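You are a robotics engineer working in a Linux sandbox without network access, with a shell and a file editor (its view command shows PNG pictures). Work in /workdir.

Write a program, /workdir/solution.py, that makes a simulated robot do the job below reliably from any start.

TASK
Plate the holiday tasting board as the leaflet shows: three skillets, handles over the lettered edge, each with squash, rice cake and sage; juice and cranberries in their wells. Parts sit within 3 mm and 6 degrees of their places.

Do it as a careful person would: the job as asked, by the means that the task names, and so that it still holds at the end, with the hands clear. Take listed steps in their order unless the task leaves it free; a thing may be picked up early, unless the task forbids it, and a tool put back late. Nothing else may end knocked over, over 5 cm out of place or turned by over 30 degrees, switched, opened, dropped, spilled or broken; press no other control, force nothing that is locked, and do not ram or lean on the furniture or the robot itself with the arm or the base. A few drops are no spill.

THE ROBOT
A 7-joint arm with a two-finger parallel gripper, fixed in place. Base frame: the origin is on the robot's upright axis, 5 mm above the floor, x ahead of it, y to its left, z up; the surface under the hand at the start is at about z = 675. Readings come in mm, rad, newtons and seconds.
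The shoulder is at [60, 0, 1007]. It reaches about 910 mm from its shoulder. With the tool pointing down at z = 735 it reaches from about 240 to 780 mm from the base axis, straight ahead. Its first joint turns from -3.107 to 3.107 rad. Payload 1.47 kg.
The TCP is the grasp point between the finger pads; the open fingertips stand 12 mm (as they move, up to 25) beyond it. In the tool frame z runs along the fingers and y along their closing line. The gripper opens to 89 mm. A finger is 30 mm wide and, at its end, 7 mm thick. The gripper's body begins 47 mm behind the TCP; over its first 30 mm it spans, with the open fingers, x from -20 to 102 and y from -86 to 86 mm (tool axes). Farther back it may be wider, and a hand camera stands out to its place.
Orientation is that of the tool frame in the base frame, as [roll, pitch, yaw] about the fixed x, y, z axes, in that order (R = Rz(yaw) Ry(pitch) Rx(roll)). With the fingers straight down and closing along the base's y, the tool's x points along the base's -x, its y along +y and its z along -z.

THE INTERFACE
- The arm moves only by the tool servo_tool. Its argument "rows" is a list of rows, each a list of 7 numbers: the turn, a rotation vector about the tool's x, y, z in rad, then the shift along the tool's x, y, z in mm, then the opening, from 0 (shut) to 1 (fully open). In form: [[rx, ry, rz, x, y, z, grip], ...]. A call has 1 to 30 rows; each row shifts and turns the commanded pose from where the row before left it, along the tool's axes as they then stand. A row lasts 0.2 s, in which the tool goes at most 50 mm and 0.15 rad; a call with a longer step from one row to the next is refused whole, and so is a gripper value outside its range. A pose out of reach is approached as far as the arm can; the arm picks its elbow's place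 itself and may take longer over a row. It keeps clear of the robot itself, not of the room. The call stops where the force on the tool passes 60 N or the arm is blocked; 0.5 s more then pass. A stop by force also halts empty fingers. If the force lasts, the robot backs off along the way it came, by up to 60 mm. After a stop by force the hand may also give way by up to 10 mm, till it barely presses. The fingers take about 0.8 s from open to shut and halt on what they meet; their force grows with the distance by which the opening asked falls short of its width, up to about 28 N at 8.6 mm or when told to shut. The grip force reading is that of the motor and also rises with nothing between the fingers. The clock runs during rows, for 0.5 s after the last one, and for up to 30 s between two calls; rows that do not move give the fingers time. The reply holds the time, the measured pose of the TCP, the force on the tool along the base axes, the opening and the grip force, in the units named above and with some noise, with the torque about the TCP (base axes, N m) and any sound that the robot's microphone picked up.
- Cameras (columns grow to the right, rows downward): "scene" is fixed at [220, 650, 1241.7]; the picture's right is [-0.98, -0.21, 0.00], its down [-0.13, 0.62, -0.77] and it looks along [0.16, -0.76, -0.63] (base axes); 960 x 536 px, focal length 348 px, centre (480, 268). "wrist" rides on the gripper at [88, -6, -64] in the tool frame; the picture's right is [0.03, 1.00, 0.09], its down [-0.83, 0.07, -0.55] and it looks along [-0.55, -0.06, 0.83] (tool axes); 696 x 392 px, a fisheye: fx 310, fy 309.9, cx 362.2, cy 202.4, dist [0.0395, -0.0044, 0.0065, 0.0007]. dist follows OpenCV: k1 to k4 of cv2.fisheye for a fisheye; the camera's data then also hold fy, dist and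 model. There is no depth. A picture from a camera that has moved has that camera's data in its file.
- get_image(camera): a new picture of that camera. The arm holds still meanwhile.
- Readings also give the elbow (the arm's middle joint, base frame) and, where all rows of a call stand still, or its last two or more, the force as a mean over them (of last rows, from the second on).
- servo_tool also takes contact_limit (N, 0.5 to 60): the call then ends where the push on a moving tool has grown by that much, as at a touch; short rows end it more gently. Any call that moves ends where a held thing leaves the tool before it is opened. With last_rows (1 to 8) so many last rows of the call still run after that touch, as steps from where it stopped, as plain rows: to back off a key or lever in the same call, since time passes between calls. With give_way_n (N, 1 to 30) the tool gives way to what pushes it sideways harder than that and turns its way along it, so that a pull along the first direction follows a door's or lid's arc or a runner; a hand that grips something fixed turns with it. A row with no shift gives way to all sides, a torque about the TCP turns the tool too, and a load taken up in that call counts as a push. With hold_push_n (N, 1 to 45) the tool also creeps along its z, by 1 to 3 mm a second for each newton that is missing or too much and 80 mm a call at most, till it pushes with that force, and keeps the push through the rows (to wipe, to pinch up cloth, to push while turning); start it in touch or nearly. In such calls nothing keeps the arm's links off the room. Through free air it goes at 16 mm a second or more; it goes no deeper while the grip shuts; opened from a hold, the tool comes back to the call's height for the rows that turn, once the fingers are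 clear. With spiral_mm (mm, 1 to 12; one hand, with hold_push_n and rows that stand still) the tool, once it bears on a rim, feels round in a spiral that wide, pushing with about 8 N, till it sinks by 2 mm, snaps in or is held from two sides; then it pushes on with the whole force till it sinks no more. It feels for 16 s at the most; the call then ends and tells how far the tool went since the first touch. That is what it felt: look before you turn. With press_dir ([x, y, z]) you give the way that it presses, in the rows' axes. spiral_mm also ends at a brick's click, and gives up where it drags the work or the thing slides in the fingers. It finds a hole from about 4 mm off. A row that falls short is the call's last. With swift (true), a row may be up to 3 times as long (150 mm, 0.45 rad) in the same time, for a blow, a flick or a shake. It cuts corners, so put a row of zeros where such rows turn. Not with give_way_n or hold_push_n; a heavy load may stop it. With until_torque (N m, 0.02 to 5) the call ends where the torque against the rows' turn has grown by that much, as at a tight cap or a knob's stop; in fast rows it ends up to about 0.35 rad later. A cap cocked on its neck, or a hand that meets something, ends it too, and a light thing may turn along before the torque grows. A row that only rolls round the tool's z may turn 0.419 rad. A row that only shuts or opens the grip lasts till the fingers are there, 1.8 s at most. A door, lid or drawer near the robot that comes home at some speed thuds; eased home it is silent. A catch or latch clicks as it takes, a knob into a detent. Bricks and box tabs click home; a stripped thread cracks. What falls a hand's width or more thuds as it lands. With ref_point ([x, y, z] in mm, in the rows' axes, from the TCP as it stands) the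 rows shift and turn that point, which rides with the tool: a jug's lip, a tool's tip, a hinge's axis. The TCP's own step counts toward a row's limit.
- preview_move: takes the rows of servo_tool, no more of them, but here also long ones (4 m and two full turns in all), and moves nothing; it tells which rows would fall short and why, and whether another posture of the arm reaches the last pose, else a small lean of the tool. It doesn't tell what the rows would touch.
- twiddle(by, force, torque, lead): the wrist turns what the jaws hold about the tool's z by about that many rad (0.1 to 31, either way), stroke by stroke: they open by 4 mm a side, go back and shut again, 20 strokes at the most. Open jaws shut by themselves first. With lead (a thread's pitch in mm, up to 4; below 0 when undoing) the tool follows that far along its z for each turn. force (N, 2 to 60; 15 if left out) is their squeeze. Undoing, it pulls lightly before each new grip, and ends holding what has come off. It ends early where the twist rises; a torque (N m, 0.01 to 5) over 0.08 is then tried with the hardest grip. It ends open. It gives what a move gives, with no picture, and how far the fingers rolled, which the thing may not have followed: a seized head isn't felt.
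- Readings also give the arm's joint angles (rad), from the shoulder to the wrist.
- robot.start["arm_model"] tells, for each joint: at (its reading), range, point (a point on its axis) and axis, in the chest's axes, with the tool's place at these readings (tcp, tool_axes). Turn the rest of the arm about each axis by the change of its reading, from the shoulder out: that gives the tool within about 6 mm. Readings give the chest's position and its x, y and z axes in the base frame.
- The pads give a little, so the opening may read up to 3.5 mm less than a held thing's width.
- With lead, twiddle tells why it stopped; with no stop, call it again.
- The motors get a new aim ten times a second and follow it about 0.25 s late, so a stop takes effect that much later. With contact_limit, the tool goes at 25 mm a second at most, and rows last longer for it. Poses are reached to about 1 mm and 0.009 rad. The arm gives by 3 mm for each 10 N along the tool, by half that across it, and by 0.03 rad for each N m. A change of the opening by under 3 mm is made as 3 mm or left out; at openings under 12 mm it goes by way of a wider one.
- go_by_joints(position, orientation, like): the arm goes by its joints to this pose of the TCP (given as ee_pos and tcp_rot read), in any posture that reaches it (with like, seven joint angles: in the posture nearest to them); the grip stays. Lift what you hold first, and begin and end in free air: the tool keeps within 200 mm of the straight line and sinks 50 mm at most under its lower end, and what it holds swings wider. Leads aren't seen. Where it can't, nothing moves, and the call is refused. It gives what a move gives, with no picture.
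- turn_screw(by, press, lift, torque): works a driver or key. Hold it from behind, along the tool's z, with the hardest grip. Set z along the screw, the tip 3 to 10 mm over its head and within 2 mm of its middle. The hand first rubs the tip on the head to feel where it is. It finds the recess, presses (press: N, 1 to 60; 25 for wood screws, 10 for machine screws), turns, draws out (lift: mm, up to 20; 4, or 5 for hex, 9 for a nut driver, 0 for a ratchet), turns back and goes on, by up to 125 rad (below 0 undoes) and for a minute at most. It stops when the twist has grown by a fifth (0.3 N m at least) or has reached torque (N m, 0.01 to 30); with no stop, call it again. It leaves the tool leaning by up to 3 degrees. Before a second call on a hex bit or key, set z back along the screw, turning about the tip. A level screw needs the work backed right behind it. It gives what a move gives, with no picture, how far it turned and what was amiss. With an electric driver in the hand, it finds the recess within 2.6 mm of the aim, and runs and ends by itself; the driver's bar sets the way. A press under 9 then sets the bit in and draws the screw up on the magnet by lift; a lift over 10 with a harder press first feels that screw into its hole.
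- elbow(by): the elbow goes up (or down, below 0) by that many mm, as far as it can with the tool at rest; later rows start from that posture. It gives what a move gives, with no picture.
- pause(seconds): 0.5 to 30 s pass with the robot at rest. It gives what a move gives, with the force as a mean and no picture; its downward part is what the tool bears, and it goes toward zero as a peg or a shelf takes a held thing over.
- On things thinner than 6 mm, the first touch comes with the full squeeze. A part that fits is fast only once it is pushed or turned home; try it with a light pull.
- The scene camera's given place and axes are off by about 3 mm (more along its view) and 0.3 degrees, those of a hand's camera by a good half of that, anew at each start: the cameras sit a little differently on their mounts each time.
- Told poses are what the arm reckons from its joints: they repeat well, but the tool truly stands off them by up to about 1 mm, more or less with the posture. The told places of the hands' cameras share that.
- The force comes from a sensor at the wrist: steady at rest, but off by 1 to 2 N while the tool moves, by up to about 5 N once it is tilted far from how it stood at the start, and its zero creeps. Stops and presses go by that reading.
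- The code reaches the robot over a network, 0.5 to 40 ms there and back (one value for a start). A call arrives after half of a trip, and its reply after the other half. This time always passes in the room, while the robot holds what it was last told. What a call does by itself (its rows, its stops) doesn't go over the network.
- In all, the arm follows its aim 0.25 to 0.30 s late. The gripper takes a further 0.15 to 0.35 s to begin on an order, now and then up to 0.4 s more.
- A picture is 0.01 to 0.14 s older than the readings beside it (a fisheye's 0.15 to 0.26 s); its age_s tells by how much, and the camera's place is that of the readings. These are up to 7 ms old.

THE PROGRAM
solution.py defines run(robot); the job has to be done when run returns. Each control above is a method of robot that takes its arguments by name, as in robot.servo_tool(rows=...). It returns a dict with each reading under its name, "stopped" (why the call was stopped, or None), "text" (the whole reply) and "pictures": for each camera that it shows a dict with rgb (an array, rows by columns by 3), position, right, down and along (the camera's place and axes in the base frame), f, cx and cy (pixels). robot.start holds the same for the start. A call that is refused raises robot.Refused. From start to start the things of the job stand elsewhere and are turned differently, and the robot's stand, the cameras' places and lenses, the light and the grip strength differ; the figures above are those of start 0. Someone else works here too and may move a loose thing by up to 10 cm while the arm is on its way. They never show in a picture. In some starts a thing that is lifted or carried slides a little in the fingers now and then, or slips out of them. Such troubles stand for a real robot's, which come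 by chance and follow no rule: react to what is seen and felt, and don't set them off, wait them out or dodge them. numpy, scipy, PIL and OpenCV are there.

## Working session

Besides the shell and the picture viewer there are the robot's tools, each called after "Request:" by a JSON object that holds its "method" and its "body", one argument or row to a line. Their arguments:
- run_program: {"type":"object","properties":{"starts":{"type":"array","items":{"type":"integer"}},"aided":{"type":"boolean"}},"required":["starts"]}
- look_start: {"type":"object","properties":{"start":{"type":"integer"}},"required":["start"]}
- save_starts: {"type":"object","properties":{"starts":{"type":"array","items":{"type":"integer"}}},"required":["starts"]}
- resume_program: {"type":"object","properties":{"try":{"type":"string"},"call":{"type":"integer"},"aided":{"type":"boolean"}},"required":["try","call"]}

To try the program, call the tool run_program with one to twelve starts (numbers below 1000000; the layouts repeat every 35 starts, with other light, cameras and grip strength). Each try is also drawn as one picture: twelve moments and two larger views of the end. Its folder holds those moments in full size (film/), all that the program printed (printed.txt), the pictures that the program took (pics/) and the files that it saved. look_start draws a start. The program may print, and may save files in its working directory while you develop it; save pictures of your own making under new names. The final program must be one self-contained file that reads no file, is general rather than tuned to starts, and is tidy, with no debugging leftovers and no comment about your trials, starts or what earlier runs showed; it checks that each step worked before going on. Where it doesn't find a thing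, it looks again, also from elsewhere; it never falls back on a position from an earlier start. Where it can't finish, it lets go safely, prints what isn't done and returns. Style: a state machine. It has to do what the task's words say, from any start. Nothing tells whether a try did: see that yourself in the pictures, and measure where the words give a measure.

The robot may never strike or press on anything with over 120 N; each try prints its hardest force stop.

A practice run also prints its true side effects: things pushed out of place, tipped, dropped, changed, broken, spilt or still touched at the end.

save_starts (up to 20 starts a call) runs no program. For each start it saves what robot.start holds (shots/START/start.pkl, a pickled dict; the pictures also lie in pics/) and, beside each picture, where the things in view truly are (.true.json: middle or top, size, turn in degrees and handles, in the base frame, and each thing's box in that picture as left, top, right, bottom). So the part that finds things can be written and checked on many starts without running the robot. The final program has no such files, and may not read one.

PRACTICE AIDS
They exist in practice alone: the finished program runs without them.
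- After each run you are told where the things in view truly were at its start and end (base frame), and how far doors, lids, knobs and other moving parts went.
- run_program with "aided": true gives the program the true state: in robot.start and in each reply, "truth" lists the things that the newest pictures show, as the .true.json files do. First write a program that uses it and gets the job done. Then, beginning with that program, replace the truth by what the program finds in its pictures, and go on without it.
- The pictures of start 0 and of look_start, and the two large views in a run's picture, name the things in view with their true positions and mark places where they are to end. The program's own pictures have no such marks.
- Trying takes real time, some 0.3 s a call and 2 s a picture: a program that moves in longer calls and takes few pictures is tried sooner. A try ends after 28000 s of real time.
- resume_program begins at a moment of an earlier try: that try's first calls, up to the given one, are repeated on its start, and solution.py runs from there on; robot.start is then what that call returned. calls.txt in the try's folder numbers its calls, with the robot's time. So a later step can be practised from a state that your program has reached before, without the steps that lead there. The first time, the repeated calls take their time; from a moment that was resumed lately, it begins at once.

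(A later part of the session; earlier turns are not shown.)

View /workdir/runs/053_start293/film.png

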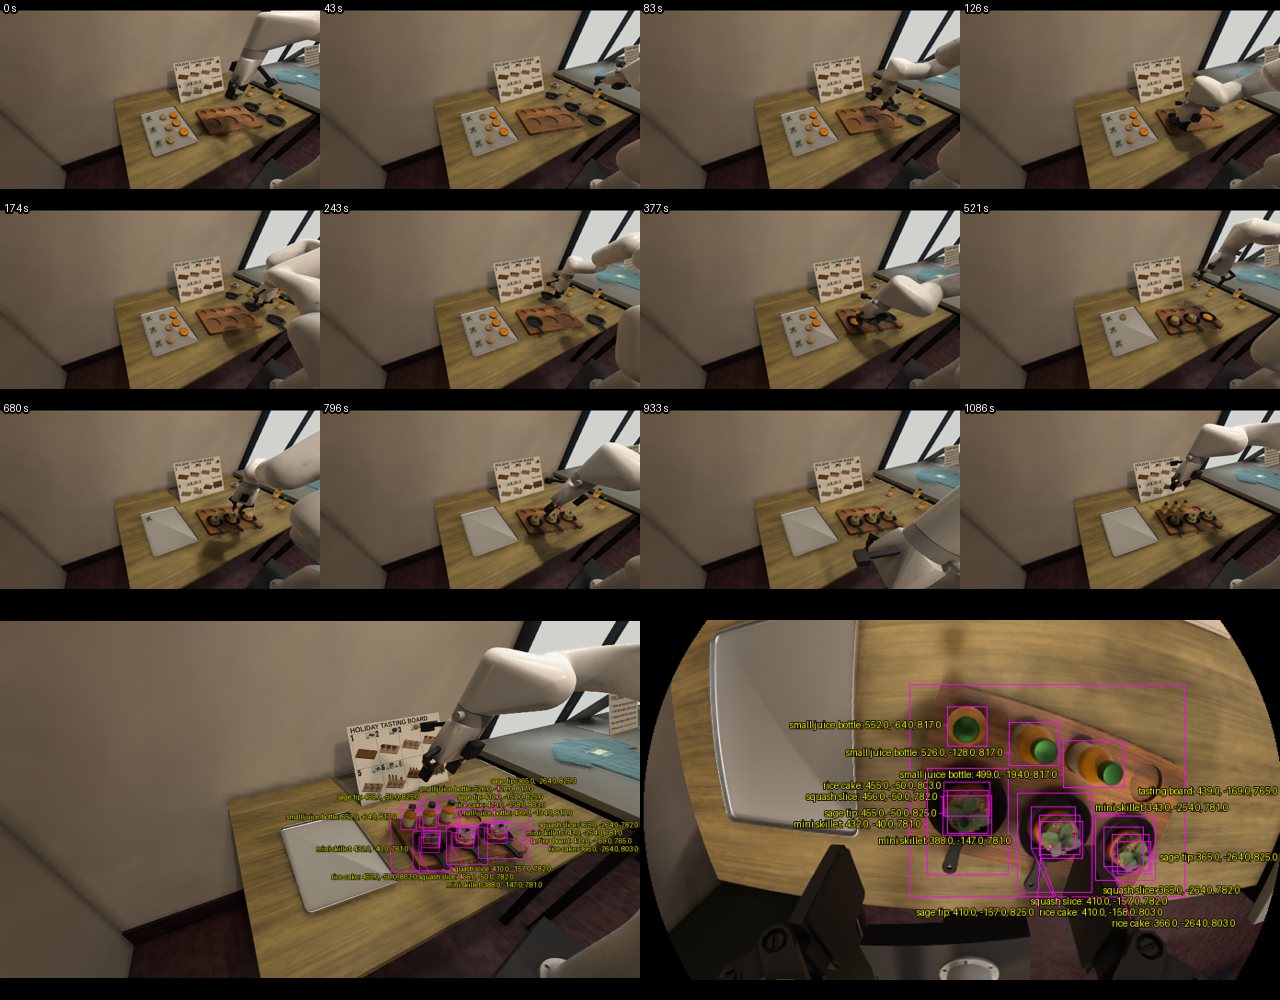

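```bash
cd /workdir && sed -n 1,330p src/e_job.py
```

```text
# --------------------------------------------------------------------------------------- job

SWEEP_STEP, SWEEP_LIMIT = np.radians(15), np.radians(105)
FAR_STATIONS, NEAR_STATIONS = [(530, 0.75)], [(410, 0.42), (320, 0.3)]  # distance and pitch
ANGLE_TOLERANCE = np.radians(3.5)
LIMIT, ANGLE_LIMIT = 2.8, np.radians(5)
SLIGHT_SAG, MOST_SAG = np.radians(4), np.radians(18)
MOST_TRIES, MOST_SETBACKS = 10, 40


class State(Enum):
    SURVEY = auto()
    CALIBRATE = auto()
    TAKE_STOCK = auto()
    CHOOSE = auto()
    LOOK = auto()
    SEARCH = auto()
    LOCATE = auto()
    GRASP = auto()
    CARRY = auto()
    FIND_BOARD = auto()
    SET_DOWN = auto()
    SET_ASIDE = auto()
    CHECK = auto()
    INSPECT = auto()
    DONE = auto()


class Job:
    """The state machine: each state is the method of its name, and returns the next state."""

    def __init__(self, robot):
        self.robot = robot
        self.arm = Arm(robot)
        self.world = World()
        self.home = self.arm.pose
        self.world.table = self.home.p[2] - 200
        self.mount = Pose()    # how the camera sits off its told pose
        self.sweep_views = {}
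        self.sweeps = 0
        self.part = None       # the part in work, with its well and plan
        self.well = None
        self.plan = None
        self.board_in_doubt = False
        self.board_just_found = False
        self.inspections = 0
        self.setbacks = 0

    def run(self):
        state = State.SURVEY
        while state is not State.DONE and self.setbacks < MOST_SETBACKS:
            try:
                state = getattr(self, state.name.lower())()
            except (Setback, ValueError, self.robot.Refused) as setback:
                print(f"{state.name}: {setback}")
                state = self.recover(state)
        self.finish()

    # ---- moving and looking

    @property
    def holding(self):
        return self.part is not None and self.part.held

    def carried_points(self):
        """The hand and what it holds, in the tool frame."""
        tool, held = self.plan.hold.tool, part_points(self.world, self.part.kind)
        angles = (0.7, 1.4) if self.part.dangles else ()
        held = np.vstack([held] + [swung(tool, angle) @ held for angle in angles])
        return np.vstack([hand_points(self.arm.opening), tool.inverse() @ held])

    def rest_pose(self, angle):
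        return tool_pose(polar(450, angle, self.world.table + 260), angle, 0.2)

    def travel(self, goal, settle=0):
        """Takes the empty hand to the goal."""
        arm, obstacles = self.arm, self.world.obstacles()
        points = hand_points(arm.asked_opening)
        way = route(arm.aim, goal, points, obstacles)
        if arm.twisted and norm(goal.p - arm.aim.p) > 200 or not arm.can_reach(way):
            clear = polar(min(span(arm.aim.p), 490), azimuth(arm.aim.p), self.world.table + 230)
            arm.move(route(arm.aim, Pose(clear, arm.aim.R), points, obstacles))
            arm.raise_elbow(self.rest_pose(azimuth(goal.p)))
            way = route(arm.aim, goal, points, obstacles)
        if not arm.move(way, settle=settle):
            raise Setback(f"the hand did not get there: {arm.stopped or 'it fell short'}")

    def move_held(self, waypoints, step):
        arm, name = self.arm, self.part.kind.name
        arrived = arm.move(waypoints, step=step, settle=2)
        if not self.has_hold():
            raise Setback(f"the {name} has slipped out of the fingers")
        if not arrived:
            raise Setback(f"the {name} did not get there: {arm.stopped or 'the arm fell short'}")

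    def picture(self, of_held=False):
        hidden = hand_shapes(self.arm.opening)
        if self.holding and not of_held:
            hidden += [self.plan.hold.tool.inverse() @ (1.1 * shape)
                       for shape in part_shapes(self.world, self.part.kind)]
        return View(self.robot.get_image(camera="wrist")["pictures"]["wrist"], self.mount,
                    [self.arm.pose @ points for points in hidden])

    def look_at(self, point, distance, yaw):
        points = np.vstack([hand_points(self.arm.asked_opening), hand_points(FULL_OPENING)])
        self.travel(viewpoint(point, distance, yaw, points, self.world.obstacles()), settle=2)
        if self.arm.asked_opening < FULL_OPENING:
            self.arm.set_opening(FULL_OPENING)
        return self.picture()

    def look_at_part(self, kind, pose, yaw):
        return self.look_at(self.world.middle(kind, pose), 180 if kind.food else 230, yaw)

    def sweep(self, middle, half_angle):
        """Adds views on a zigzag round the base, and returns them all.

        A sweep that starts afresh looks from far where the one before looked from near.
        """
        self.sweeps += not self.sweep_views
        ends = np.clip(middle + np.radians([-half_angle, half_angle]), -SWEEP_LIMIT, SWEEP_LIMIT)
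        low, high = np.rint(ends / SWEEP_STEP).astype(int)
        stations = [(step * SWEEP_STEP, *station) for step in range(low, high + 1)
                    for station in (FAR_STATIONS if (step + self.sweeps) % 2 else NEAR_STATIONS)]
        if azimuth(self.arm.pose.p) > middle:
            stations.reverse()
        self.arm.set_opening(FULL_OPENING)
        for angle, distance, pitch in [station for station in stations if station not in self.sweep_views]:
            try:
                self.travel(tool_pose(polar(distance, angle, self.world.table + 230), angle, pitch), settle=2)
                self.sweep_views[angle, distance, pitch] = self.picture()
            except Setback as setback:
                print(f"A view is left out: {setback}")
        return list(self.sweep_views.values())

    # ---- finding out what is where

    def survey(self):
        world, angle = self.world, azimuth(self.home.p)
        world.table, world.board = self.home.p[2] - 230, None
        self.sweep_views = {}
        self.arm.raise_elbow(self.rest_pose(angle))
        for half_angle in (45, 75, 120):
            views = self.sweep(angle, half_angle)
            table = find_table(views)
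            score, board, wide = find_board(views, polar(300, angle, table + 20), 760,
                                            np.arange(0.86, 1.22, 0.02))
            if score > 0.4:
                world.table, world.board, world.wide = table, board, wide
                return State.CALIBRATE
        raise Setback("the board is not to be seen")

    def calibrate(self):
        world = self.world
        views = [view for view in self.sweep(azimuth(world.board.p), 55)
                 if view.shows(world.board @ board_outline(world.wide).points).mean() > 0.5
                 and norm((view.pose.p - world.board.p)[:2]) < 250]
        views += [self.look_at(world.board.p, 300, azimuth(world.board.p) + turn) for turn in (-2, 0, 2)]
        world.board, world.wide, self.mount, worst = calibrate(views, world.board, world.wide, False)
        if worst > 0.6:
            raise Setback("the views of the board do not agree")
        between_wells = world.board @ (world.wide * np.array([48.0, 22.0, 0.0]))
        height = self.feel_height(between_wells, 30)
        if height is None:
            raise Setback("the board is not felt where it was seen")
        board = world.board.at_height(height)
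        world.board, world.wide, self.mount, _ = calibrate(views, board, world.wide, True)
        for view in self.sweep_views.values():
            view.pose = view.told @ self.mount
        return State.TAKE_STOCK

    def feel_height(self, spot, margin):
        """The height of a surface near this spot, by a light touch; None if nothing is felt."""
        arm = self.arm
        arm.set_opening(18.0)
        yaw = azimuth(spot) + wrap(self.world.board.yaw - azimuth(spot), np.pi)
        touching = tool_pose(spot + tip_length(arm.opening) * UP, yaw)
        self.travel(touching.shifted(margin * UP), settle=1)
        for step, back in ((1.5, 3.0), (0.6, 60.0)):
            touched = not arm.move([touching.shifted(-margin / 2 * UP)], step=step, touch=2)
            height = arm.pose.p[2]
            arm.move([touching.at_height(height + back)], settle=1)
        return height - tip_length(arm.opening) if touched else None

    def take_stock(self):
        world = self.world
        for half_angle in (55, 85, 110):
            views = self.sweep(azimuth(world.board.p), half_angle)
            world.tall = measure_tall(views, world.board, world.wide)
            world.table = world.board.p[2] - BOARD_THICKNESS * world.tall
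            world.leaflet, world.leaflet_width = find_leaflet(views, world)
            self.list_parts(views)
            if len(world.parts) == sum(len(kind.wells) for kind in KINDS):
                break
            self.sweep_views = {}
        world.tray_spots = [part.pose.p for part in world.parts if part.kind.food]
        world.table_spots = [part.pose.p for part in world.parts if not part.kind.food]
        world.parts += [Part(kind, Pose(SHOULDER), lost=True)
                        for kind in KINDS for _ in kind.wells[len(world.of_kind(kind)):]]
        return State.CHOOSE

    def list_parts(self, views):
        """The best matches have the first claim to a spot; the food lies together on the tray."""
        world, matches = self.world, []
        for kind in KINDS:
            ground = world.board.at_height(world.ground(kind)).p
            matches += [(score, kind, pose)
                        for score, pose in find_parts(views, kind, world.scale, ground, 760, 2.0)]
        world.parts = []
        for score, kind, pose in sorted(matches, key=lambda match: -match[0]):
            food = [apart(part.pose, pose) for part in world.parts if part.kind.food and kind.food]
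            if (score > 0.55 and len(world.of_kind(kind)) < len(kind.wells)
                    and min(food, default=0) < 230
                    and world.obstacles().clearance(pose @ np.array([10 * UP])) > 5):
                world.parts.append(Part(kind, pose))

    def choose(self):
        """Clears what lies astray, then takes up the first open place in the leaflet's order."""
        if self.board_in_doubt:
            return State.FIND_BOARD
        strays = [(part, None) for part in self.world.parts
                  if self.world.is_astray(part) and best_plan(self.world, part, None)]
        places = [self.tasks(kind, well) for kind in KINDS for well in range(len(kind.wells))]
        for tasks in [strays] + places:
            tasks = [task for task in tasks if task[0].tries < MOST_TRIES]
            if tasks:
                self.part, self.well = min(tasks, key=lambda task: self.effort(*task))
                return State.SEARCH if self.part.lost else State.LOOK
        self.part = None
        return State.INSPECT

    def tasks(self, kind, well):
        """The moves, as (part, well), of which any one is the next step toward filling this place."""
        world = self.world
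        layers = STACK if kind in STACK else [kind]
        below, above = layers[:layers.index(kind)], layers[layers.index(kind) + 1:]
        if world.is_filled(kind, well) or not all(world.is_filled(k, well) for k in below):
            return []
        on_top = [world.at_well(k, well) for k in above if world.at_well(k, well)]
        if on_top:
            return [(on_top[-1], None)]
        if world.at_well(kind, well):
            return [(world.at_well(kind, well), well)]
        in_the_way = [part for part in world.parts if world.is_astray(part)
                      and apart(part.pose, world.place(kind, well)) < part.kind.radius + kind.radius]
        return [(part, well) for part in in_the_way or world.parts if part.kind is kind and part.well is None]

    def effort(self, part, well):
        if part.lost:
            return 200
        plan = best_plan(self.world, part, well)
        return (100 if plan is None else plan.cost) + span(part.pose.p) / 500 + 2 * part.tries

    def make_plan(self):
        """Straight to the well if that is easy enough, else by way of a free place."""
        direct = None if self.well is None else best_plan(self.world, self.part, self.well)
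        if direct is not None and direct.cost < 12:
            return direct
        aside = best_plan(self.world, self.part, None)
        return aside if direct is None or aside is not None and aside.cost + 6 < direct.cost else direct

    def look(self):
        """Measures the part from close by, and notes what else has been moved."""
        part = self.part
        part.tries += 1
        plan = self.make_plan()
        expected = part.pose
        view = self.look_at_part(part.kind, expected, plan.pick.yaw if plan else azimuth(expected.p))
        self.note_moved_parts(view)
        if apart(part.pose, expected) > 25:
            return State.LOOK
        if not self.measure(view, part, 25):
            return State.SEARCH
        self.plan = self.make_plan()
        if self.plan is None:
            raise Setback(f"there is no way to take the {part.kind.name}")
        return State.GRASP

    def measure(self, view, part, within):
        """Updates the part's pose, if the view shows it that near to where it is thought to be."""
        scale = self.world.scale
        for _, pose in find_parts([view], part.kind, scale, part.pose.p, within + 110, 1.0, sure=0.8):
            if apart(pose, part.pose) < within:
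                guess = part.pose if part.pose.tilt > 0.01 else pose
                pose, share = measure_part(view, part.kind, scale, guess, part.well is not None)
                if share > 0.45:
                    part.pose = pose
                    return True
        return False

    def note_moved_parts(self, view):
        world = self.world
        for kind in KINDS:
            loose = [part for part in world.of_kind(kind) if part.well is None and not world.is_astray(part)]
            if not loose:
                continue
            ground = view.pose.at_height(world.ground(kind)).p
            found = find_parts([view], kind, world.scale, ground, 260, 1.5)
            for score, pose in found:
                missing = [part for part in loose if apart(part.pose, pose) < 130 and not part.lost
                           and all(apart(part.pose, seen) > 10 for _, seen in found)]
                if (score > 0.72 and missing and not world.over_board(pose.p)
                        and all(apart(part.pose, pose) > 10 for part in world.parts)):
                    min(missing, key=lambda part: apart(part.pose, pose)).pose = pose

    def search(self):
        """Looks for the part round where it was last, then all over the table."""
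        world, part = self.world, self.part
        print(f"SEARCH: looking for the {part.kind.name}")
        part.well, part.placed, part.lost = None, False, True
        angle = azimuth(part.pose.p)
        last = polar(np.clip(span(part.pose.p), 300, 700), angle, world.table)
        views = [self.look_at(last + side * heading(angle + np.pi / 2), 320, angle) for side in (-70, 70)]
        found = find_stray(views, world, part, part.pose, 280, 7)
        if found is None:
            self.sweep_views = {}
            found = find_stray(self.sweep(azimuth(world.board.p), 85), world, part, world.board, 760, 11)
        if found is None:
            part.tries += 3
            return State.CHOOSE
        part.kind, part.pose = found
        part.lost = False
        return State.LOCATE

    def locate(self):
        """Measures a part that has been found again from three sides, for its height and slant."""
        world, part = self.world, self.part
        angle, middle = azimuth(part.pose.p), world.middle(part.kind, part.pose)
        views = [self.look_at(middle + 85 * heading(angle + turn), 220, angle) for turn in (-1.6, 0, 1.6)]
```

```bash
cd /workdir && sed -n 330,650p src/e_job.py
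```

```text
        views = [self.look_at(middle + 85 * heading(angle + turn), 220, angle) for turn in (-1.6, 0, 1.6)]
        part.kind, pose = find_stray(views, world, part, part.pose, 110, 3) or (part.kind, part.pose)
        part.pose = measure_stray(views, world, part.kind, pose)
        return State.CHOOSE

    def find_board(self):
        """Measures anew where the board is: the mean of three views in a row that agree.

        Failing that, a sweep over the table tells where to look the next time.
        """
        world, agreeing = self.world, 0
        self.board_in_doubt = True
        for earlier_looks, turn in enumerate((-2, 0, 2, 1, -1, -2, 0, 2)):
            view = self.look_at(world.board.p, 330, azimuth(world.board.p) + turn)
            seen = measure_board(view, world, world.board.p, np.inf)
            agreeing = 0 if seen is None else agreeing + 1
            if agreeing:
                step = world.board.inverse() @ seen
                world.move_board(world.board @ upright(step.p / agreeing, step.yaw / agreeing), {})
            elif earlier_looks:
                world.move_board(find_moved_board(view, world) or world.board, {})
            if agreeing == 3:
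                self.board_in_doubt, self.board_just_found = False, True
                return State.CHOOSE
        self.sweep_views = {}
        score, board, _ = find_board(self.sweep(azimuth(world.board.p), 75), world.board.p, 600, [world.wide])
        if score > 0.25:
            world.move_board(board, {})
        raise Setback("the board is not near where it was")

    def look_at_well(self, part, yaw):
        """A view of a part at its well, brought into line with the board's edges round about."""
        world, well = self.world, part.kind.wells[part.well]
        for board_found_anew in (False, True):
            view = self.look_at_part(part.kind, part.pose, yaw)
            seen = measure_board(view, world, part.pose.p, 140)
            known = world.well_shifts.get(well, 0.0)
            change = (seen or world.board) @ world.board.inverse() @ part.pose.p - part.pose.p - known
            if board_found_anew or seen is not None and norm(change) < 1.6:
                world.move_board(world.board, {**world.well_shifts, well: known + change / 2})
                view.pose = view.pose.shifted(-change / 2)
                return view
            self.find_board()

    # ---- handling a part

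    def grasp(self):
        arm, part, hold, pick = self.arm, self.part, self.plan.hold, self.plan.pick
        arm.set_opening(hold.width + hold.gap)
        self.travel(approach(pick, 32), settle=2)
        if not self.still_there(part):
            raise Setback(f"the {part.kind.name} is not under the fingers")
        part.failed_grasps.append(pick)
        arm.move([pick], step=5, touch=4, settle=1)
        if norm(arm.pose.p - pick.p) > (5.0 if self.world.is_astray(part) else 2.5):
            raise Setback(f"the fingers met something on their way to the {part.kind.name}")
        miss = Pose((pick.inverse() @ arm.pose.p) * [1, 0, 1])
        hold.tool, self.plan.put = hold.tool @ miss, self.plan.put @ miss
        if part.kind.soft:
            arm.set_opening(hold.width - part.kind.pinch - 0.3 * min(len(part.failed_grasps) - 1, 3))
            arm.await_jaws()
        else:
            arm.grip(hold.width - part.kind.pinch)
        if not (part.kind.soft or arm.gripping) or abs(arm.opening - hold.width) > 6:
            arm.set_opening(max(arm.opening, hold.width) + hold.gap)
            raise Setback(f"the fingers did not get hold of the {part.kind.name}")
        part.held, part.well, part.placed = True, None, False
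        self.move_held([approach(pick, 25)], 12)
        if hold.hinged and not self.stays_level():
            self.world.handles_slip = True
            arm.move([pick], step=3, touch=6)
            self.let_go(part.pose.p[2], None)
            raise Setback("the skillet does not stay level when held by its handle")
        part.failed_grasps.pop()
        return State.CARRY

    def still_there(self, part):
        """A last look from close by, unless a look from above has since overruled one here."""
        if part.missed_at is not None and apart(part.missed_at, part.pose) < 4:
            return True
        there = self.fit_at(self.picture(), part.pose) > 0.4
        part.missed_at = None if there else part.pose
        return there

    def fit_at(self, view, pose):
        """How well the view shows the part in work at this pose, from 0 to 1."""
        kind = self.part.kind
        seen, share = measure_part(view, kind, self.world.scale, pose, faintest=PLAIN_EDGE)
        return share if apart(seen, pose) < max(4.0, kind.radius / 7) else 0.0

    def has_hold(self):
        """The jaws' force tells it; a soft part that they do not feel is looked for between them."""
        if self.arm.gripping or not self.part.kind.soft:
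            return self.arm.gripping
        view, in_hand = self.picture(of_held=True), self.arm.pose @ self.plan.hold.tool.inverse()
        return self.fit_at(view, in_hand) > max(0.45, self.fit_at(view, self.part.pose) - 0.2)

    def hold_as_seen(self):
        view = self.picture(of_held=True)
        return measure_held_skillet(view, self.world.scale, self.arm.pose, self.plan.hold.tool)

    def stays_level(self):
        """Once the handles are known to slip, they are a last resort, and some sag is put up with."""
        tool = self.hold_as_seen()
        return tool is not None and (self.world.handles_slip
                                     or (self.plan.hold.tool @ tool.inverse()).tilt < SLIGHT_SAG)

    def carry(self):
        """Takes the part over its place; a skillet, which can swing down, is watched on the way."""
        arm, part, plan, hold = self.arm, self.part, self.plan, self.plan.hold
        way = route(arm.aim, self.hover_pose(), self.carried_points(), self.world.obstacles(without=part),
                    margin=24.0 if hold.hinged else 14.0)
        watched, tool = hold.hinged and not part.dangles, hold.tool
        if watched:
            tool = self.move_watched(way)
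        else:
            self.move_held(way, 30)
        if plan.well is not None and not self.board_just_found:
            self.board_in_doubt = measure_board(self.picture(), self.world, plan.put.p, np.inf) is None
            if self.board_in_doubt:
                raise Setback("the board is not where it was")
        levelled = plan.put @ hold.tool.inverse() @ tool
        if watched and spare_reach(levelled) > 0:
            plan.put, hold.tool = levelled, tool
            arm.move([self.hover_pose()], step=12)
        return State.SET_DOWN

    def move_watched(self, way):
        """Goes in short legs and rises by as much as the skillet sags; returns the hold as last seen."""
        arm, hold, risen = self.arm, self.plan.hold, 0.0
        for leg in np.array_split(way, (len(way) + 1) // 2):
            self.move_held([pose.shifted(risen * UP) for pose in leg], 20)
            tool = self.hold_as_seen()
            if tool is None or (sag := hold.tool @ tool.inverse()).tilt > MOST_SAG:
                self.part.dangles = self.world.handles_slip = True
                raise Setback("the skillet has swung down in the fingers")
            self.world.handles_slip |= sag.tilt > SLIGHT_SAG
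            sunk = -(sag @ part_points(self.world, SKILLET))[:, 2].min()
            if sunk > risen + 5:
                self.move_held([arm.aim.shifted((sunk - risen) * UP)], 12)
                risen = sunk
        return tool

    def hover_pose(self):
        lowest = self.laying_down()[0] if self.part.dangles else self.plan.put
        return lowest.shifted((28 if self.part.kind is SKILLET else 24) * UP)

    def laying_down(self):
        """The tool's arc that rolls a dangling skillet over its far edge onto its foot."""
        put, tool = self.plan.put, self.plan.hold.tool
        points, edge = part_points(self.world, SKILLET), self.world.scale * [0, 38, 10]
        swings = [swung(tool, angle) for angle in np.radians(np.arange(80, 0, -8))]
        steps = [(edge - swing @ edge) * [1, 1, 0] - (swing @ points)[:, 2].min() * UP for swing in swings]
        return [put.shifted(put.R @ tool.R.T @ step) for step in steps]

    def set_aside(self):
        """Plans a free place for the held part."""
        world, plan = self.world, self.plan
        puts = put_costs(plan.hold, targets(world, self.part, None), world.obstacles(without=self.part))
        plan.well = None
        _, plan.put = min(puts or [(0.0, plan.pick)],
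                          key=lambda put: put[0] + 0.15 * abs(wrap(put[1].yaw - self.arm.pose.yaw)))
        return State.CARRY

    def set_down(self):
        part, plan = self.part, self.plan
        if part.dangles:
            self.arm.move(self.laying_down(), step=5, touch=15)
        height = self.lower(plan.put)
        depth = -part.kind.seat * self.world.tall - plan.hold.drop
        if plan.well is not None and not part.kind.food and height > depth / 2:
            self.feel_for_well(height, depth)
        elif height > (30 if plan.well is None else 8):
            self.board_in_doubt |= plan.well is not None
            raise Setback(f"something is in the way of the {part.kind.name}")
        if plan.hold.rights:
            part.kind, plan.hold.tool = part.kind.standing, self.world.stood_up(part.kind) @ plan.hold.tool
        self.let_go((plan.put @ plan.hold.tool.inverse()).p[2] - plan.hold.drop, plan.well)
        return State.CHOOSE if plan.well is None else State.CHECK

    def let_go(self, height, well):
        arm, part, hold = self.arm, self.part, self.plan.hold
        rested = arm.pose @ hold.tool.inverse()
        arm.set_opening(arm.opening + hold.slack)
        part.pose = upright(rested.p, rested.yaw).at_height(height)
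        part.held, part.dangles, part.well = False, False, well
        arm.move([approach(arm.aim, max(30.0, part.kind.height * self.world.tall + 35 - hold.tool.p[2]))],
                 step=12)

    def lower(self, put):
        """Lowers the held part till it touches; returns how far over put the tool then is."""
        arm, kind, hold = self.arm, self.part.kind, self.plan.hold
        step, touch = (0.8, 1.5) if kind.pinch < 5 else (1.5, 3.0)
        beyond = hold.drop + 10 if self.plan.well is None else 0 if hold.drop else 4
        if arm.move([put.shifted(12 * UP)], step=5, touch=3, settle=1):
            for attempt in range(4):
                if attempt:
                    arm.move([put.at_height(arm.pose.p[2] + 3)], settle=1)
                arm.move([put.shifted(-beyond * UP)], step=step, touch=touch)
                if apart(arm.pose, put) < 0.65:
                    break
        if arm.pose.p[2] - put.p[2] > 4 and not self.has_hold():
            raise Setback(f"the {kind.name} is no longer in the fingers")
        return arm.pose.p[2] - put.p[2]

    def feel_for_well(self, first_height, depth):
        """The part touched early: it bears on the well's rim, or has slid down in the fingers."""
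        arm, put = self.arm, self.plan.put

        def feel(offset):
            arm.move([arm.aim.at_height(put.p[2] + 22), put.shifted(offset + 22 * UP)], step=12)
            return self.lower(put.shifted(offset))

        pattern = [*2.2 * circle(4), *spin(np.pi / 4) @ (3.5 * circle(4)), *5.5 * circle(8)]
        offsets, heights = [0 * UP], [first_height]
        while pattern and len(offsets) < 20:
            dips = np.maximum(max(heights) - np.array(heights) - 0.8, 0)
            deepest = dips @ offsets / max(dips.sum(), 1e-6)
            offsets.append(deepest if norm(deepest - offsets).min() > 0.6 else pattern.pop(0))
            heights.append(feel(offsets[-1]))
            seated = max(0.4 * depth, max(heights) - 0.6 * depth)
            best = np.argmin(heights)
            if heights[best] < seated <= heights[-1]:
                heights[best] = feel(offsets[best])
            if heights[best] < seated:
                return
        self.board_in_doubt = True
        raise Setback(f"the {self.part.kind.name} does not go into its well")

    def check(self):
        """Measures how the part sits; a touch on a skillet's floor tells whether it is right down."""
        world, part = self.world, self.part
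        seated = True
        if part.kind is SKILLET:
            floor = world.place(SQUASH, part.well).p
            seated = abs((self.feel_height(floor, 30) or np.inf) - floor[2]) < 2
        view = self.look_at_well(part, self.arm.pose.yaw)
        reckoned, self.board_just_found = part.pose, False
        if not self.measure(view, part, 12):
            return State.SEARCH
        if part.kind.food and apart(part.pose, reckoned) < LIMIT:
            world.misses.append(part.pose.p - reckoned.p)
        distance, angle = world.error(part)
        if part.tries < 4:
            part.placed = seated and distance < part.kind.tolerance and angle < ANGLE_TOLERANCE
        else:
            part.placed = seated and distance < LIMIT and angle < ANGLE_LIMIT
        return State.CHOOSE

    def inspect(self):
        """Looks once more at every place, since a later step may have disturbed it."""
        world = self.world
        self.inspections += 1
        if self.inspections > 3 or not any(part.placed for part in world.parts):
            return State.DONE
        self.find_board()
        for layers in (STACK, [POT], [BOTTLE]):
            for well in range(len(layers[0].wells)):
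                parts = [world.at_well(kind, well) for kind in layers if world.is_filled(kind, well)]
                if not parts:
                    continue
                self.part = parts[-1]
                view = self.look_at_well(self.part, azimuth(self.part.pose.p))
                if not self.measure(view, self.part, 12):
                    return State.SEARCH
                for part in parts:
                    pose, share = measure_part(view, part.kind, world.scale, part.pose, stacked=True)
                    if share > 0.55:
                        part.pose = pose
                    distance, angle = world.error(part)
                    part.placed = distance < LIMIT and angle < ANGLE_LIMIT
                if not all(part.placed for part in parts):
                    return State.CHOOSE
        return State.DONE

    # ---- when a step fails, and at the end

    def recover(self, failed):
        arm, part = self.arm, self.part
        self.setbacks += 1 if self.world.parts and failed is not State.FIND_BOARD else MOST_SETBACKS / 4
        lost = self.holding and not self.has_hold()
        if self.holding and not lost and arm.reports_loss:
            self.rise()
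            return State.CARRY
        if lost:
            fallen = arm.pose @ self.plan.hold.tool.inverse()
            part.held = part.dangles = False
            part.pose = upright(fallen.p, fallen.yaw).at_height(self.world.ground(part.kind))
            arm.set_opening(self.plan.hold.width + self.plan.hold.slack)
        self.rise()
        if not self.world.parts:
            return State.SURVEY
        if lost or self.holding:
            return State.SEARCH if lost else State.SET_ASIDE
        return State.LOCATE if failed is State.GRASP and self.world.is_astray(part) else State.CHOOSE

    def rise(self):
        lift = self.world.table + (110 if self.holding else 170) - self.arm.aim.p[2]
        self.arm.move([self.arm.aim.shifted(np.clip(lift, 10, 60) * UP)], step=12)

    def finish(self):
        arm, world = self.arm, self.world
        if self.holding:
            arm.move([arm.aim.at_height(world.table)], step=3, touch=3)
            arm.set_opening(arm.opening + 10)
            self.part.held = False
            self.rise()
        try:
            self.travel(self.rest_pose(azimuth(arm.pose.p)))
        except (Setback, self.robot.Refused) as setback:
            print(f"The hand is not at its rest: {setback}")
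        undone = [f"{kind.name} {well + 1}" for kind in KINDS for well in range(len(kind.wells))
                  if not world.is_filled(kind, well)]
        print("Not done: " + ", ".join(undone) if undone else "The board is plated.")


def run(robot):
    Job(robot).run()
```

```bash
cd /workdir && cat src/d_plan.py; cat dev/t44.py; cat dev/lib.py
```

```text
# ---------------------------------------------------------------------------------- planning

PAD_HALF_WIDTH = 15.0


@lru_cache
def finger_points(opening):
    """Points on both fingers, in the tool frame."""
    inner, tip = opening / 2, tip_length(opening)
    across = np.linspace(-PAD_HALF_WIDTH, PAD_HALF_WIDTH, 5)
    one = np.vstack([grid(across, [inner, inner + 7], [tip, tip - 8]),
                     grid(across, [inner, inner + 12], [tip - 17, tip - 28]),
                     grid(across[::2], [inner + 18], [tip - 40])])
    return np.vstack([one, one * [1, -1, 1]])


@lru_cache
def body_points(opening):
    """Points on the finger links, the gripper's body, the camera and the wrist."""
    inner, tip = opening / 2, tip_length(opening)
    link = np.vstack([grid([-20, 0, 20], [inner + 30], [tip - 53]),
                      grid([-20, 0, 20], [inner + 42, max(inner + 42, 68)], [-47])])
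    ring = circle(24)
    return np.vstack([link, link * [1, -1, 1],
                      grid(np.linspace(-20, 20, 4), np.linspace(-40, 40, 7), [-47]),
                      grid(np.linspace(30, 106, 7), np.linspace(-28, 28, 5), [-47]),
                      grid([110], np.linspace(-28, 28, 5), [-75, -100]),
                      ring * [40, 54, 0] - [0, 0, 72], ring * [44, 54, 0] - [0, 0, 110],
                      ring * 50 - [0, 0, 160], ring * 55 - [0, 0, 220], ring * 60 - [0, 0, 290]])


def hand_points(opening):
    return np.vstack([finger_points(opening), body_points(opening)])


def hand_shapes(opening):
    """The pieces of the hand that its camera sees, each as a set of points."""
    inner, tip = opening / 2, tip_length(opening)
    across = [-PAD_HALF_WIDTH, PAD_HALF_WIDTH + 1]
    knuckle = grid(across, [inner, inner + 19], [tip - 42])
    pad = np.vstack([grid(across, [inner, inner + 8], [tip + 1]),
                     grid(across, [inner + 13], [tip - 15]), knuckle])
    link = np.vstack([knuckle, grid([-20, 20], [inner + 34], [tip - 53]),
                      grid([-20, 20], [0.4 * inner, inner + 44], [-47]),
                      grid([-20, 20], [0, 70], [-75])])
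    palm = grid([-22, 26], [-45, 0, 45], [-50, -75])
    return [pad, link, pad * [1, -1, 1], link * [1, -1, 1], palm]


@dataclass
class Hold:
    """One way to hold a part."""
    tool: Pose    # the tool in the part's frame
    width: float  # expected width between the pads
    gap: float    # how much wider the fingers stand as they come
    cost: float
    slack: float = 10.0  # how much wider they stand as they go
    drop: float = 0.0    # how far over its seat on the board the part is let go
    hinged: bool = False  # the part can swing down between the pads
    rights: bool = False  # it serves to stand a fallen thing up


def pad_hold(point, yaw, pitch, width, gap, cost=0.0, **release):
    """The pads close on the upright line through point and reach down to its height."""
    R = tool_pose([0, 0, 0], yaw, pitch).R
    corner = -PAD_HALF_WIDTH * np.sign(pitch)
    on_line = R @ [corner * min(abs(pitch) / 0.7, 0.85), 0, tip_length(width)]
    lowest = R @ [corner, 0, tip_length(width)]
    tool = Pose(point - np.array([on_line[0], on_line[1], lowest[2]]), R)
    return Hold(tool, width, gap, cost + 4 * abs(pitch) + 6 * pitch ** 2, **release)


def handle_hold(world, pitch):
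    """The handle holds level only between pads that reach deep, and as near the pan as they can.

    The camera stands over the pan, toward which a positive pitch points the fingers. Their tips
    just clear the board's edge.
    """
    ahead, rise = PAD_HALF_WIDTH * np.cos(pitch), PAD_HALF_WIDTH * abs(np.sin(pitch))
    distance = 45.5 * world.wide + ahead + max(0.0, -20 * np.tan(pitch))
    over_edge = (BOARD_HALF[1] + SKILLET_WELLS[0][1] + 1) * world.wide - distance
    height = rise + 2.0
    if pitch >= 0:
        height = max(height, -SKILLET.seat * world.tall + 0.8 + max(0.0, over_edge) * np.tan(pitch))
    R = tool_pose(0 * UP, np.pi / 2, pitch).R
    width = 17.3 * world.wide
    return Hold(Pose([0, -distance, height] - tip_length(width) * R[:, 2], R), width, 16,
                4 * abs(pitch - 0.1) + 6 * pitch ** 2 + 25 * world.handles_slip, hinged=True)


def rim_hold(world, side, angle):
    """The pads pinch the skillet's leaning wall, and let go before the outer one meets the board."""
    lean, width, slack = np.arctan(0.81 * world.wide / world.tall), 5.5, 5.0
    R = tool_pose(0 * UP, angle + side * np.pi / 2, 0, side * lean).R
    tool = Pose(world.scale * (32.0 * heading(angle) + 12.5 * UP) - tip_length(width) * R[:, 2], R)
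    drop = 1.0 - SKILLET.seat * world.tall - (tool @ finger_points(width + slack))[:, 2].min()
    return Hold(tool, width, 9, 10.0 * (not world.handles_slip), slack, drop)


def fallen_holds(world, kind):
    """Holds to stand a fallen thing up; failing those, to lay it where that can be done."""
    width, pitches = (39.5, (0.7, 0.8, 0.9)) if kind.standing is RICE else (31.5, (0.35, 0.45, 0.55))
    width *= world.wide
    axis, depth = Pose(width / 2 * UP), width / 2 - 12
    found = [pad_hold(depth * UP, 0, -pitch, width, 16, -6 * pitch, rights=True) for pitch in pitches]
    shifts = (0, -28) if kind.standing is BOTTLE else (0,)
    for shift, yaw, pitch, roll in product(shifts, (0, np.pi), (0.0, 0.3, 0.6, 0.9), (0.0, -0.33, 0.33)):
        hold = pad_hold(np.array([shift, 0, depth + 15 * abs(roll)]), yaw, pitch, width, 9,
                        12 + 8 * abs(roll) - shift / 4, slack=7)
        hold.tool = axis @ Pose(R=about("x", roll)) @ axis.inverse() @ hold.tool
        found.append(hold)
    return found


def holds(world, part):
    kind, wide, tall = part.kind, world.wide, world.tall
    over_rim = (TRAY_RIM - TRAY_FLOOR) * tall + 1.5
    if kind is SKILLET:
        return ([handle_hold(world, pitch) for pitch in np.arange(-2, 10) / 10]
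                + [rim_hold(world, side, angle) for angle in np.radians(np.arange(-45, 226, 15))
                   for side in (1, -1)])
    if kind.standing:
        return fallen_holds(world, kind)
    if kind is SQUASH:
        # Beside a squash, the skillet's wall leaves room for the fingertips only near the top.
        over_wall = 12.7 * tall
        in_skillet = any(norm(part.pose.p - world.place(kind, well).p) < 12
                         for well in range(len(kind.wells)))
        height, gap = (over_wall, 3.5) if in_skillet else (max(over_rim, 16 * tall - 6), 9)
        return [pad_hold(height * UP, 0, pitch, 48.1 * wide, gap, 10 * pitch,
                         slack=2.8, drop=max(0.0, over_wall - height))
                for pitch in np.arange(0, 0.61, 0.1)]
    if kind is RICE:
        return [pad_hold((over_rim + 0.5) * UP, 0, pitch, 39.5 * wide, 10, slack=13)
                for pitch in np.arange(0, 0.73, 0.12)]
    if kind is SAGE:
        return [pad_hold(over_rim * UP, np.pi / 4 + skew, pitch,
                         wide * np.hypot(10.3 * np.cos(skew), 15.1 * np.sin(skew)), 12, 6 * abs(skew))
                for skew in np.radians(np.arange(-75, 91, 15)) for pitch in np.arange(0, 0.73, 0.12)]
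    if kind is POT:
        return [pad_hold(18 * tall * UP, 0, pitch, 50.5 * wide, 12)
                for pitch in np.arange(0, 1.06, 0.15)]
    return [pad_hold(73 * tall * UP, 0, pitch, 19.3 * wide, 16) for pitch in np.arange(0, 1.06, 0.15)]


def same_poses(kind, pose):
    """All poses in which the part looks as it does in this one."""
    turns = np.arange(0, 2 * np.pi - 1e-6, kind.period or np.pi / 12)
    return [pose @ spin(turn) for turn in turns]


def approach(pose, distance):
    """The pose from which the fingers go straight in: from above, in the plane of the pads."""
    closing = pose.R[:, 1]
    way = UP - (UP @ closing) * closing
    return pose.shifted(distance * way / norm(way))


def posture_cost(pose, headroom=0.0):
    """How awkward the pose is for the arm; infinite if it is out of reach."""
    spare = min(spare_reach(pose), spare_reach(pose.shifted(headroom * UP)))
    twist = abs(tool_angles(pose)[0])
    wrist = wrist_centre(pose)
    cramp = min(norm(wrist[:2]), norm(wrist) - 55, span(pose @ [105, 0, -60]))
    if spare < 0 or twist > 3.3 or cramp < 105 or pose.tilt < np.radians(108):
        return np.inf
    return (2 * max(0, 1 - spare / 30) + 20 * max(0, twist - 2.6) ** 2 + 0.1 * twist
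            + 3 * max(0, 1 - (cramp - 105) / 100))


def grasp_cost(pose, opening, obstacles):
    cost = posture_cost(pose, headroom=45)
    if not np.isfinite(cost):
        return cost
    aside, above = obstacles.gaps(pose @ finger_points(opening))
    finger_room = aside[above < 0.5].min(initial=50)
    body_room = obstacles.clearance(pose @ body_points(opening))
    if finger_room < 1 or body_room < 2:
        return np.inf
    return cost + 8 * max(0, 1 - finger_room / 10) ** 2 + 8 * max(0, 1 - body_room / 25) ** 2


@dataclass
class Plan:
    hold: Hold
    pick: Pose  # of the tool
    put: Pose
    well: int   # None if the part is only set aside
    cost: float


def free_places(world, part, kind):
    """Poses from which the part, as a thing of this kind, would be easy to take."""
    spots = world.tray_spots if kind.food else world.table_spots
    obstacles = world.obstacles(without=part)
    points = part_points(world, kind) * [1.2, 1.2, 1] + 6 * UP
    easy = min(holds(world, Part(kind, Pose())), key=lambda hold: hold.cost)
    poses = [upright((a + b) / 2, part.pose.yaw + turn)
             for a, b in combinations_with_replacement(spots, 2) for turn in np.arange(12) * np.pi / 6]
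    return [pose for pose in poses if 330 < span(pose.p) < 620 and obstacles.clearance(pose @ points) > 4
            and grasp_cost(pose @ easy.tool, easy.width + easy.gap, obstacles) < 2]


def targets(world, part, well):
    """Poses of the part at that well, or else at free places."""
    if well is not None:
        return same_poses(part.kind, world.goal(part.kind, well))
    standing = free_places(world, part, part.kind.standing) if part.kind.standing else []
    return free_places(world, part, part.kind) + [pose @ world.stood_up(part.kind) for pose in standing]


def put_costs(hold, poses, obstacles):
    """The cost and the tool's pose for each of the part's poses that the hold allows."""
    puts = [(pose @ hold.tool).shifted(hold.drop * UP) for pose in poses if (pose.tilt > 1) == hold.rights]
    costs = [grasp_cost(put, hold.width + hold.slack, obstacles) for put in puts]
    return [(cost, put) for cost, put in zip(costs, puts) if np.isfinite(cost)]


def best_plan(world, part, well):
    """The easiest way to bring the part to that well, or aside; None if there is none."""
    obstacles, poses = world.obstacles(without=part), targets(world, part, well)
    best = None
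    for hold in sorted(holds(world, part), key=lambda hold: hold.cost):
        if best is not None and hold.cost > best.cost:
            break
        picks = [pose @ hold.tool for pose in same_poses(part.kind, part.pose)]
        picks = [(grasp_cost(pick, hold.width + hold.gap, obstacles) + failure_cost(part, pick), pick)
                 for pick in picks]
        picks = [(cost, pick) for cost, pick in picks if np.isfinite(cost)]
        for put_cost, put in put_costs(hold, poses, obstacles) if picks else []:
            for pick_cost, pick in picks:
                cost = hold.cost + put_cost + pick_cost + 0.15 * abs(wrap(put.yaw - pick.yaw))
                if best is None or cost < best.cost:
                    best = Plan(hold, pick, put, well, cost)
    return best


def failure_cost(part, pick):
    return sum(6.0 for failed in part.failed_grasps
               if norm(failed.p - pick.p) < 25 and np.abs(failed.R - pick.R).max() < 0.3)


def route(start, goal, points, obstacles, margin=14.0):
    """Waypoints round the base from start to goal, as low as the things in the way allow."""
    a, b = (np.array([span(pose.p), azimuth(pose.p), pose.p[2], *tool_angles(pose)])
            for pose in (start, goal))
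    d = b - a
    travel = np.hypot(d[0], d[1] * max(a[0], b[0]))
    count = int(max(travel / 42, (abs(d[1] + d[3]) + norm(d[4:])) / 0.14)) + 1

    def waypoint(t, z):
        distance, angle, _, yaw, pitch, roll = a + t * d
        pose = tool_pose(polar(distance, angle, z), angle + yaw, pitch, roll)
        for _ in range(60):
            if spare_reach(pose) >= (0 if 0 < t < 1 else -4):
                break
            pose = pose.shifted(-5 * heading(angle))
        return pose

    steps = np.linspace(0, 1, count + 1)
    heights = a[2] + steps * d[2]
    if travel > 2 or count > 1:
        for _ in range(2):
            lifts = [obstacles.lift_needed(waypoint(t, z) @ points, 18.0, margin)
                     for t, z in zip(steps, heights)]
            heights = np.maximum(heights, ndimage.maximum_filter1d(heights + lifts, 3))
    return [waypoint(t, z) for t, z in zip(steps, heights)] + [goal]


CAMERA_IN_TOOL = np.array([88.0, 0.0, -67.0])
SIGHT_IN_TOOL = np.array([-np.sin(0.33), 0.0, np.cos(0.33)])  # passes well clear of the fingers


def viewpoint(point, distance, yaw, points, obstacles):
    """A tool pose that shows the point from about that distance and yaw, from above if it can."""
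    found = []
    for turn in np.radians(np.arange(-150, 181, 30)):
        for pitch in (0.3, 0.1, 0.45, 0.6, 0.8, 1.0):
            for farther in (0, 35, 70, 130):
                R = tool_pose([0, 0, 0], yaw + turn, pitch).R
                pose = Pose(point - R @ (CAMERA_IN_TOOL + (distance + farther) * SIGHT_IN_TOOL), R)
                cost = 0.5 * posture_cost(pose) + 1.5 * abs(turn) + 4 * abs(pitch - 0.3) + farther / 40
                if np.isfinite(cost):
                    found.append((cost, pose))
    for _, pose in sorted(found, key=lambda option: option[0]):
        if obstacles.clearance(pose @ points) > 20:
            return pose
    raise Setback("there is no place to look from")
import sys; sys.argv=sys.argv[:1]
src=open('t41.py').read(); exec(src[:src.index('for s in [int')])
st=pickle.load(open('/workdir/shots/223/start.pkl','rb')); V=views('050_start223')
cam=Pose(st['ee_pos'],about('xyz',st['tcp_rot'])).inverse()@V[0].told
b=[x for x in things(223) if 'board' in x['name']][0]; B0=upright([439,-169,b['foot_top_z'][1]],np.radians(-113)); w0=max(b['size'][:2])/320
use=[v for v in V[1:21] if v.shows(B0@board_outline(w0).points).mean()>0.4 and norm((v.pose.p-B0.p)[:2])<250]
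W=World(); W.board,W.wide,mount,_=calibrate(use,B0,w0,True); W.tall=[x for x in things(223) if 'bottle' in x['name']][0]['size'][2]/86
CASES=[]
for v in V[40:58]:
    f=f'/workdir/runs/050_start223/pics/{v.n}_wrist.png'; j=json.load(open(f[:-3]+'json')); j['rgb']=cv2.imread(f)[...,::-1].copy()
    hand=v.told@cam.inverse()
    if v.n not in('191','195','199','173'): CASES.append(('223_'+v.n,View(j,mount,[hand@h for h in hand_shapes(19)]),W.scale,hand,handle_hold(W,0.0).tool,None))
def table(view,scale,hand,tool,angles):
    pose=hand@tool.inverse(); out=[]
    for a in np.radians(angles):
        g=pose@swung(tool,a); o=part_outline(SKILLET,scale,g.inverse()@view.pose.p)
        p,s=fit_outline(view,o,g,faintest=PLAIN_EDGE,true_size=True,turn=partial(swung,tool)); out.append((s,np.degrees((pose.inverse()@p).tilt)))
    return out
if __name__=='__main__':
  for n,v,sc,hand,tool,_ in CASES:
    r=measure_held_skillet(v,sc,hand,tool)
    print(n,r and round(np.degrees((tool@r.inverse()).tilt)),'|',*['%2.0f'%(100*s) for s,a in table(v,sc,hand,tool,range(0,84,4))])
import pickle,sys,time,glob
sys.path.insert(0,'/workdir/dev')
from sheet import sheet
for f in sorted(glob.glob('/workdir/src/*.py')): exec(compile(open(f).read(),f,'exec'))
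np.set_printoptions(precision=2,suppress=True,linewidth=200)
NAMES={SKILLET:'skillet',SQUASH:'squash',RICE:'rice',SAGE:'sage',BOTTLE:'bottle',POT:'pot',FALLEN[BOTTLE]:'bottle',FALLEN[RICE]:'rice'}
def load(run):
    return pickle.load(open(f'/workdir/runs/{run}/shots.pkl','rb'))
def mkview(s,mount=Pose()):
    T=Pose(s['p'],s['R']); return View(s['pic'],mount,[T@h for h in hand_shapes(s['opening'])])
def truepose(k,t,wide):
    P=upright([*t['centre'][:2],t['foot_top_z'][0]+(0.8 if k is SAGE else 0)],np.radians(t['yaw']))
    return P@Pose([0,21.8*wide,0]) if k is SKILLET else P
def torgb(c):
    l,r,y=np.moveaxis(c,-1,0); g=l-(r-y)/3
    return np.clip(np.exp(np.stack([g+r,g,g-y],-1))-8,0,255).astype(np.uint8)
def state(s):
    """world and view of a logged shot"""
    w=s['world']; W=World(); P=lambda q:None if q is None else Pose(*q); K={k.name:k for k in KINDS+list(FALLEN.values())}; K={**K,'fallen bottle':FALLEN[BOTTLE]}
    W.__dict__.update(w,board=P(w['board']),leaflet=P(w['leaflet']),parts=[Part(K[n],P(p),well,placed,held) for n,p,well,placed,held in w['parts']])
    return W,mkview(s,P(s['mount']))
def sweeps(sel=slice(None)):
    import os
    for f in sorted(glob.glob('/tmp/sw/*.pkl'))[sel]:
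        sw,first=pickle.load(open(f,'rb')); W,_=state(first)
        yield os.path.basename(f)[:-4],W,[mkview(s,Pose(*first['mount'])) for s in sw],max((s['truth'] or [] for s in sw),key=len)
```

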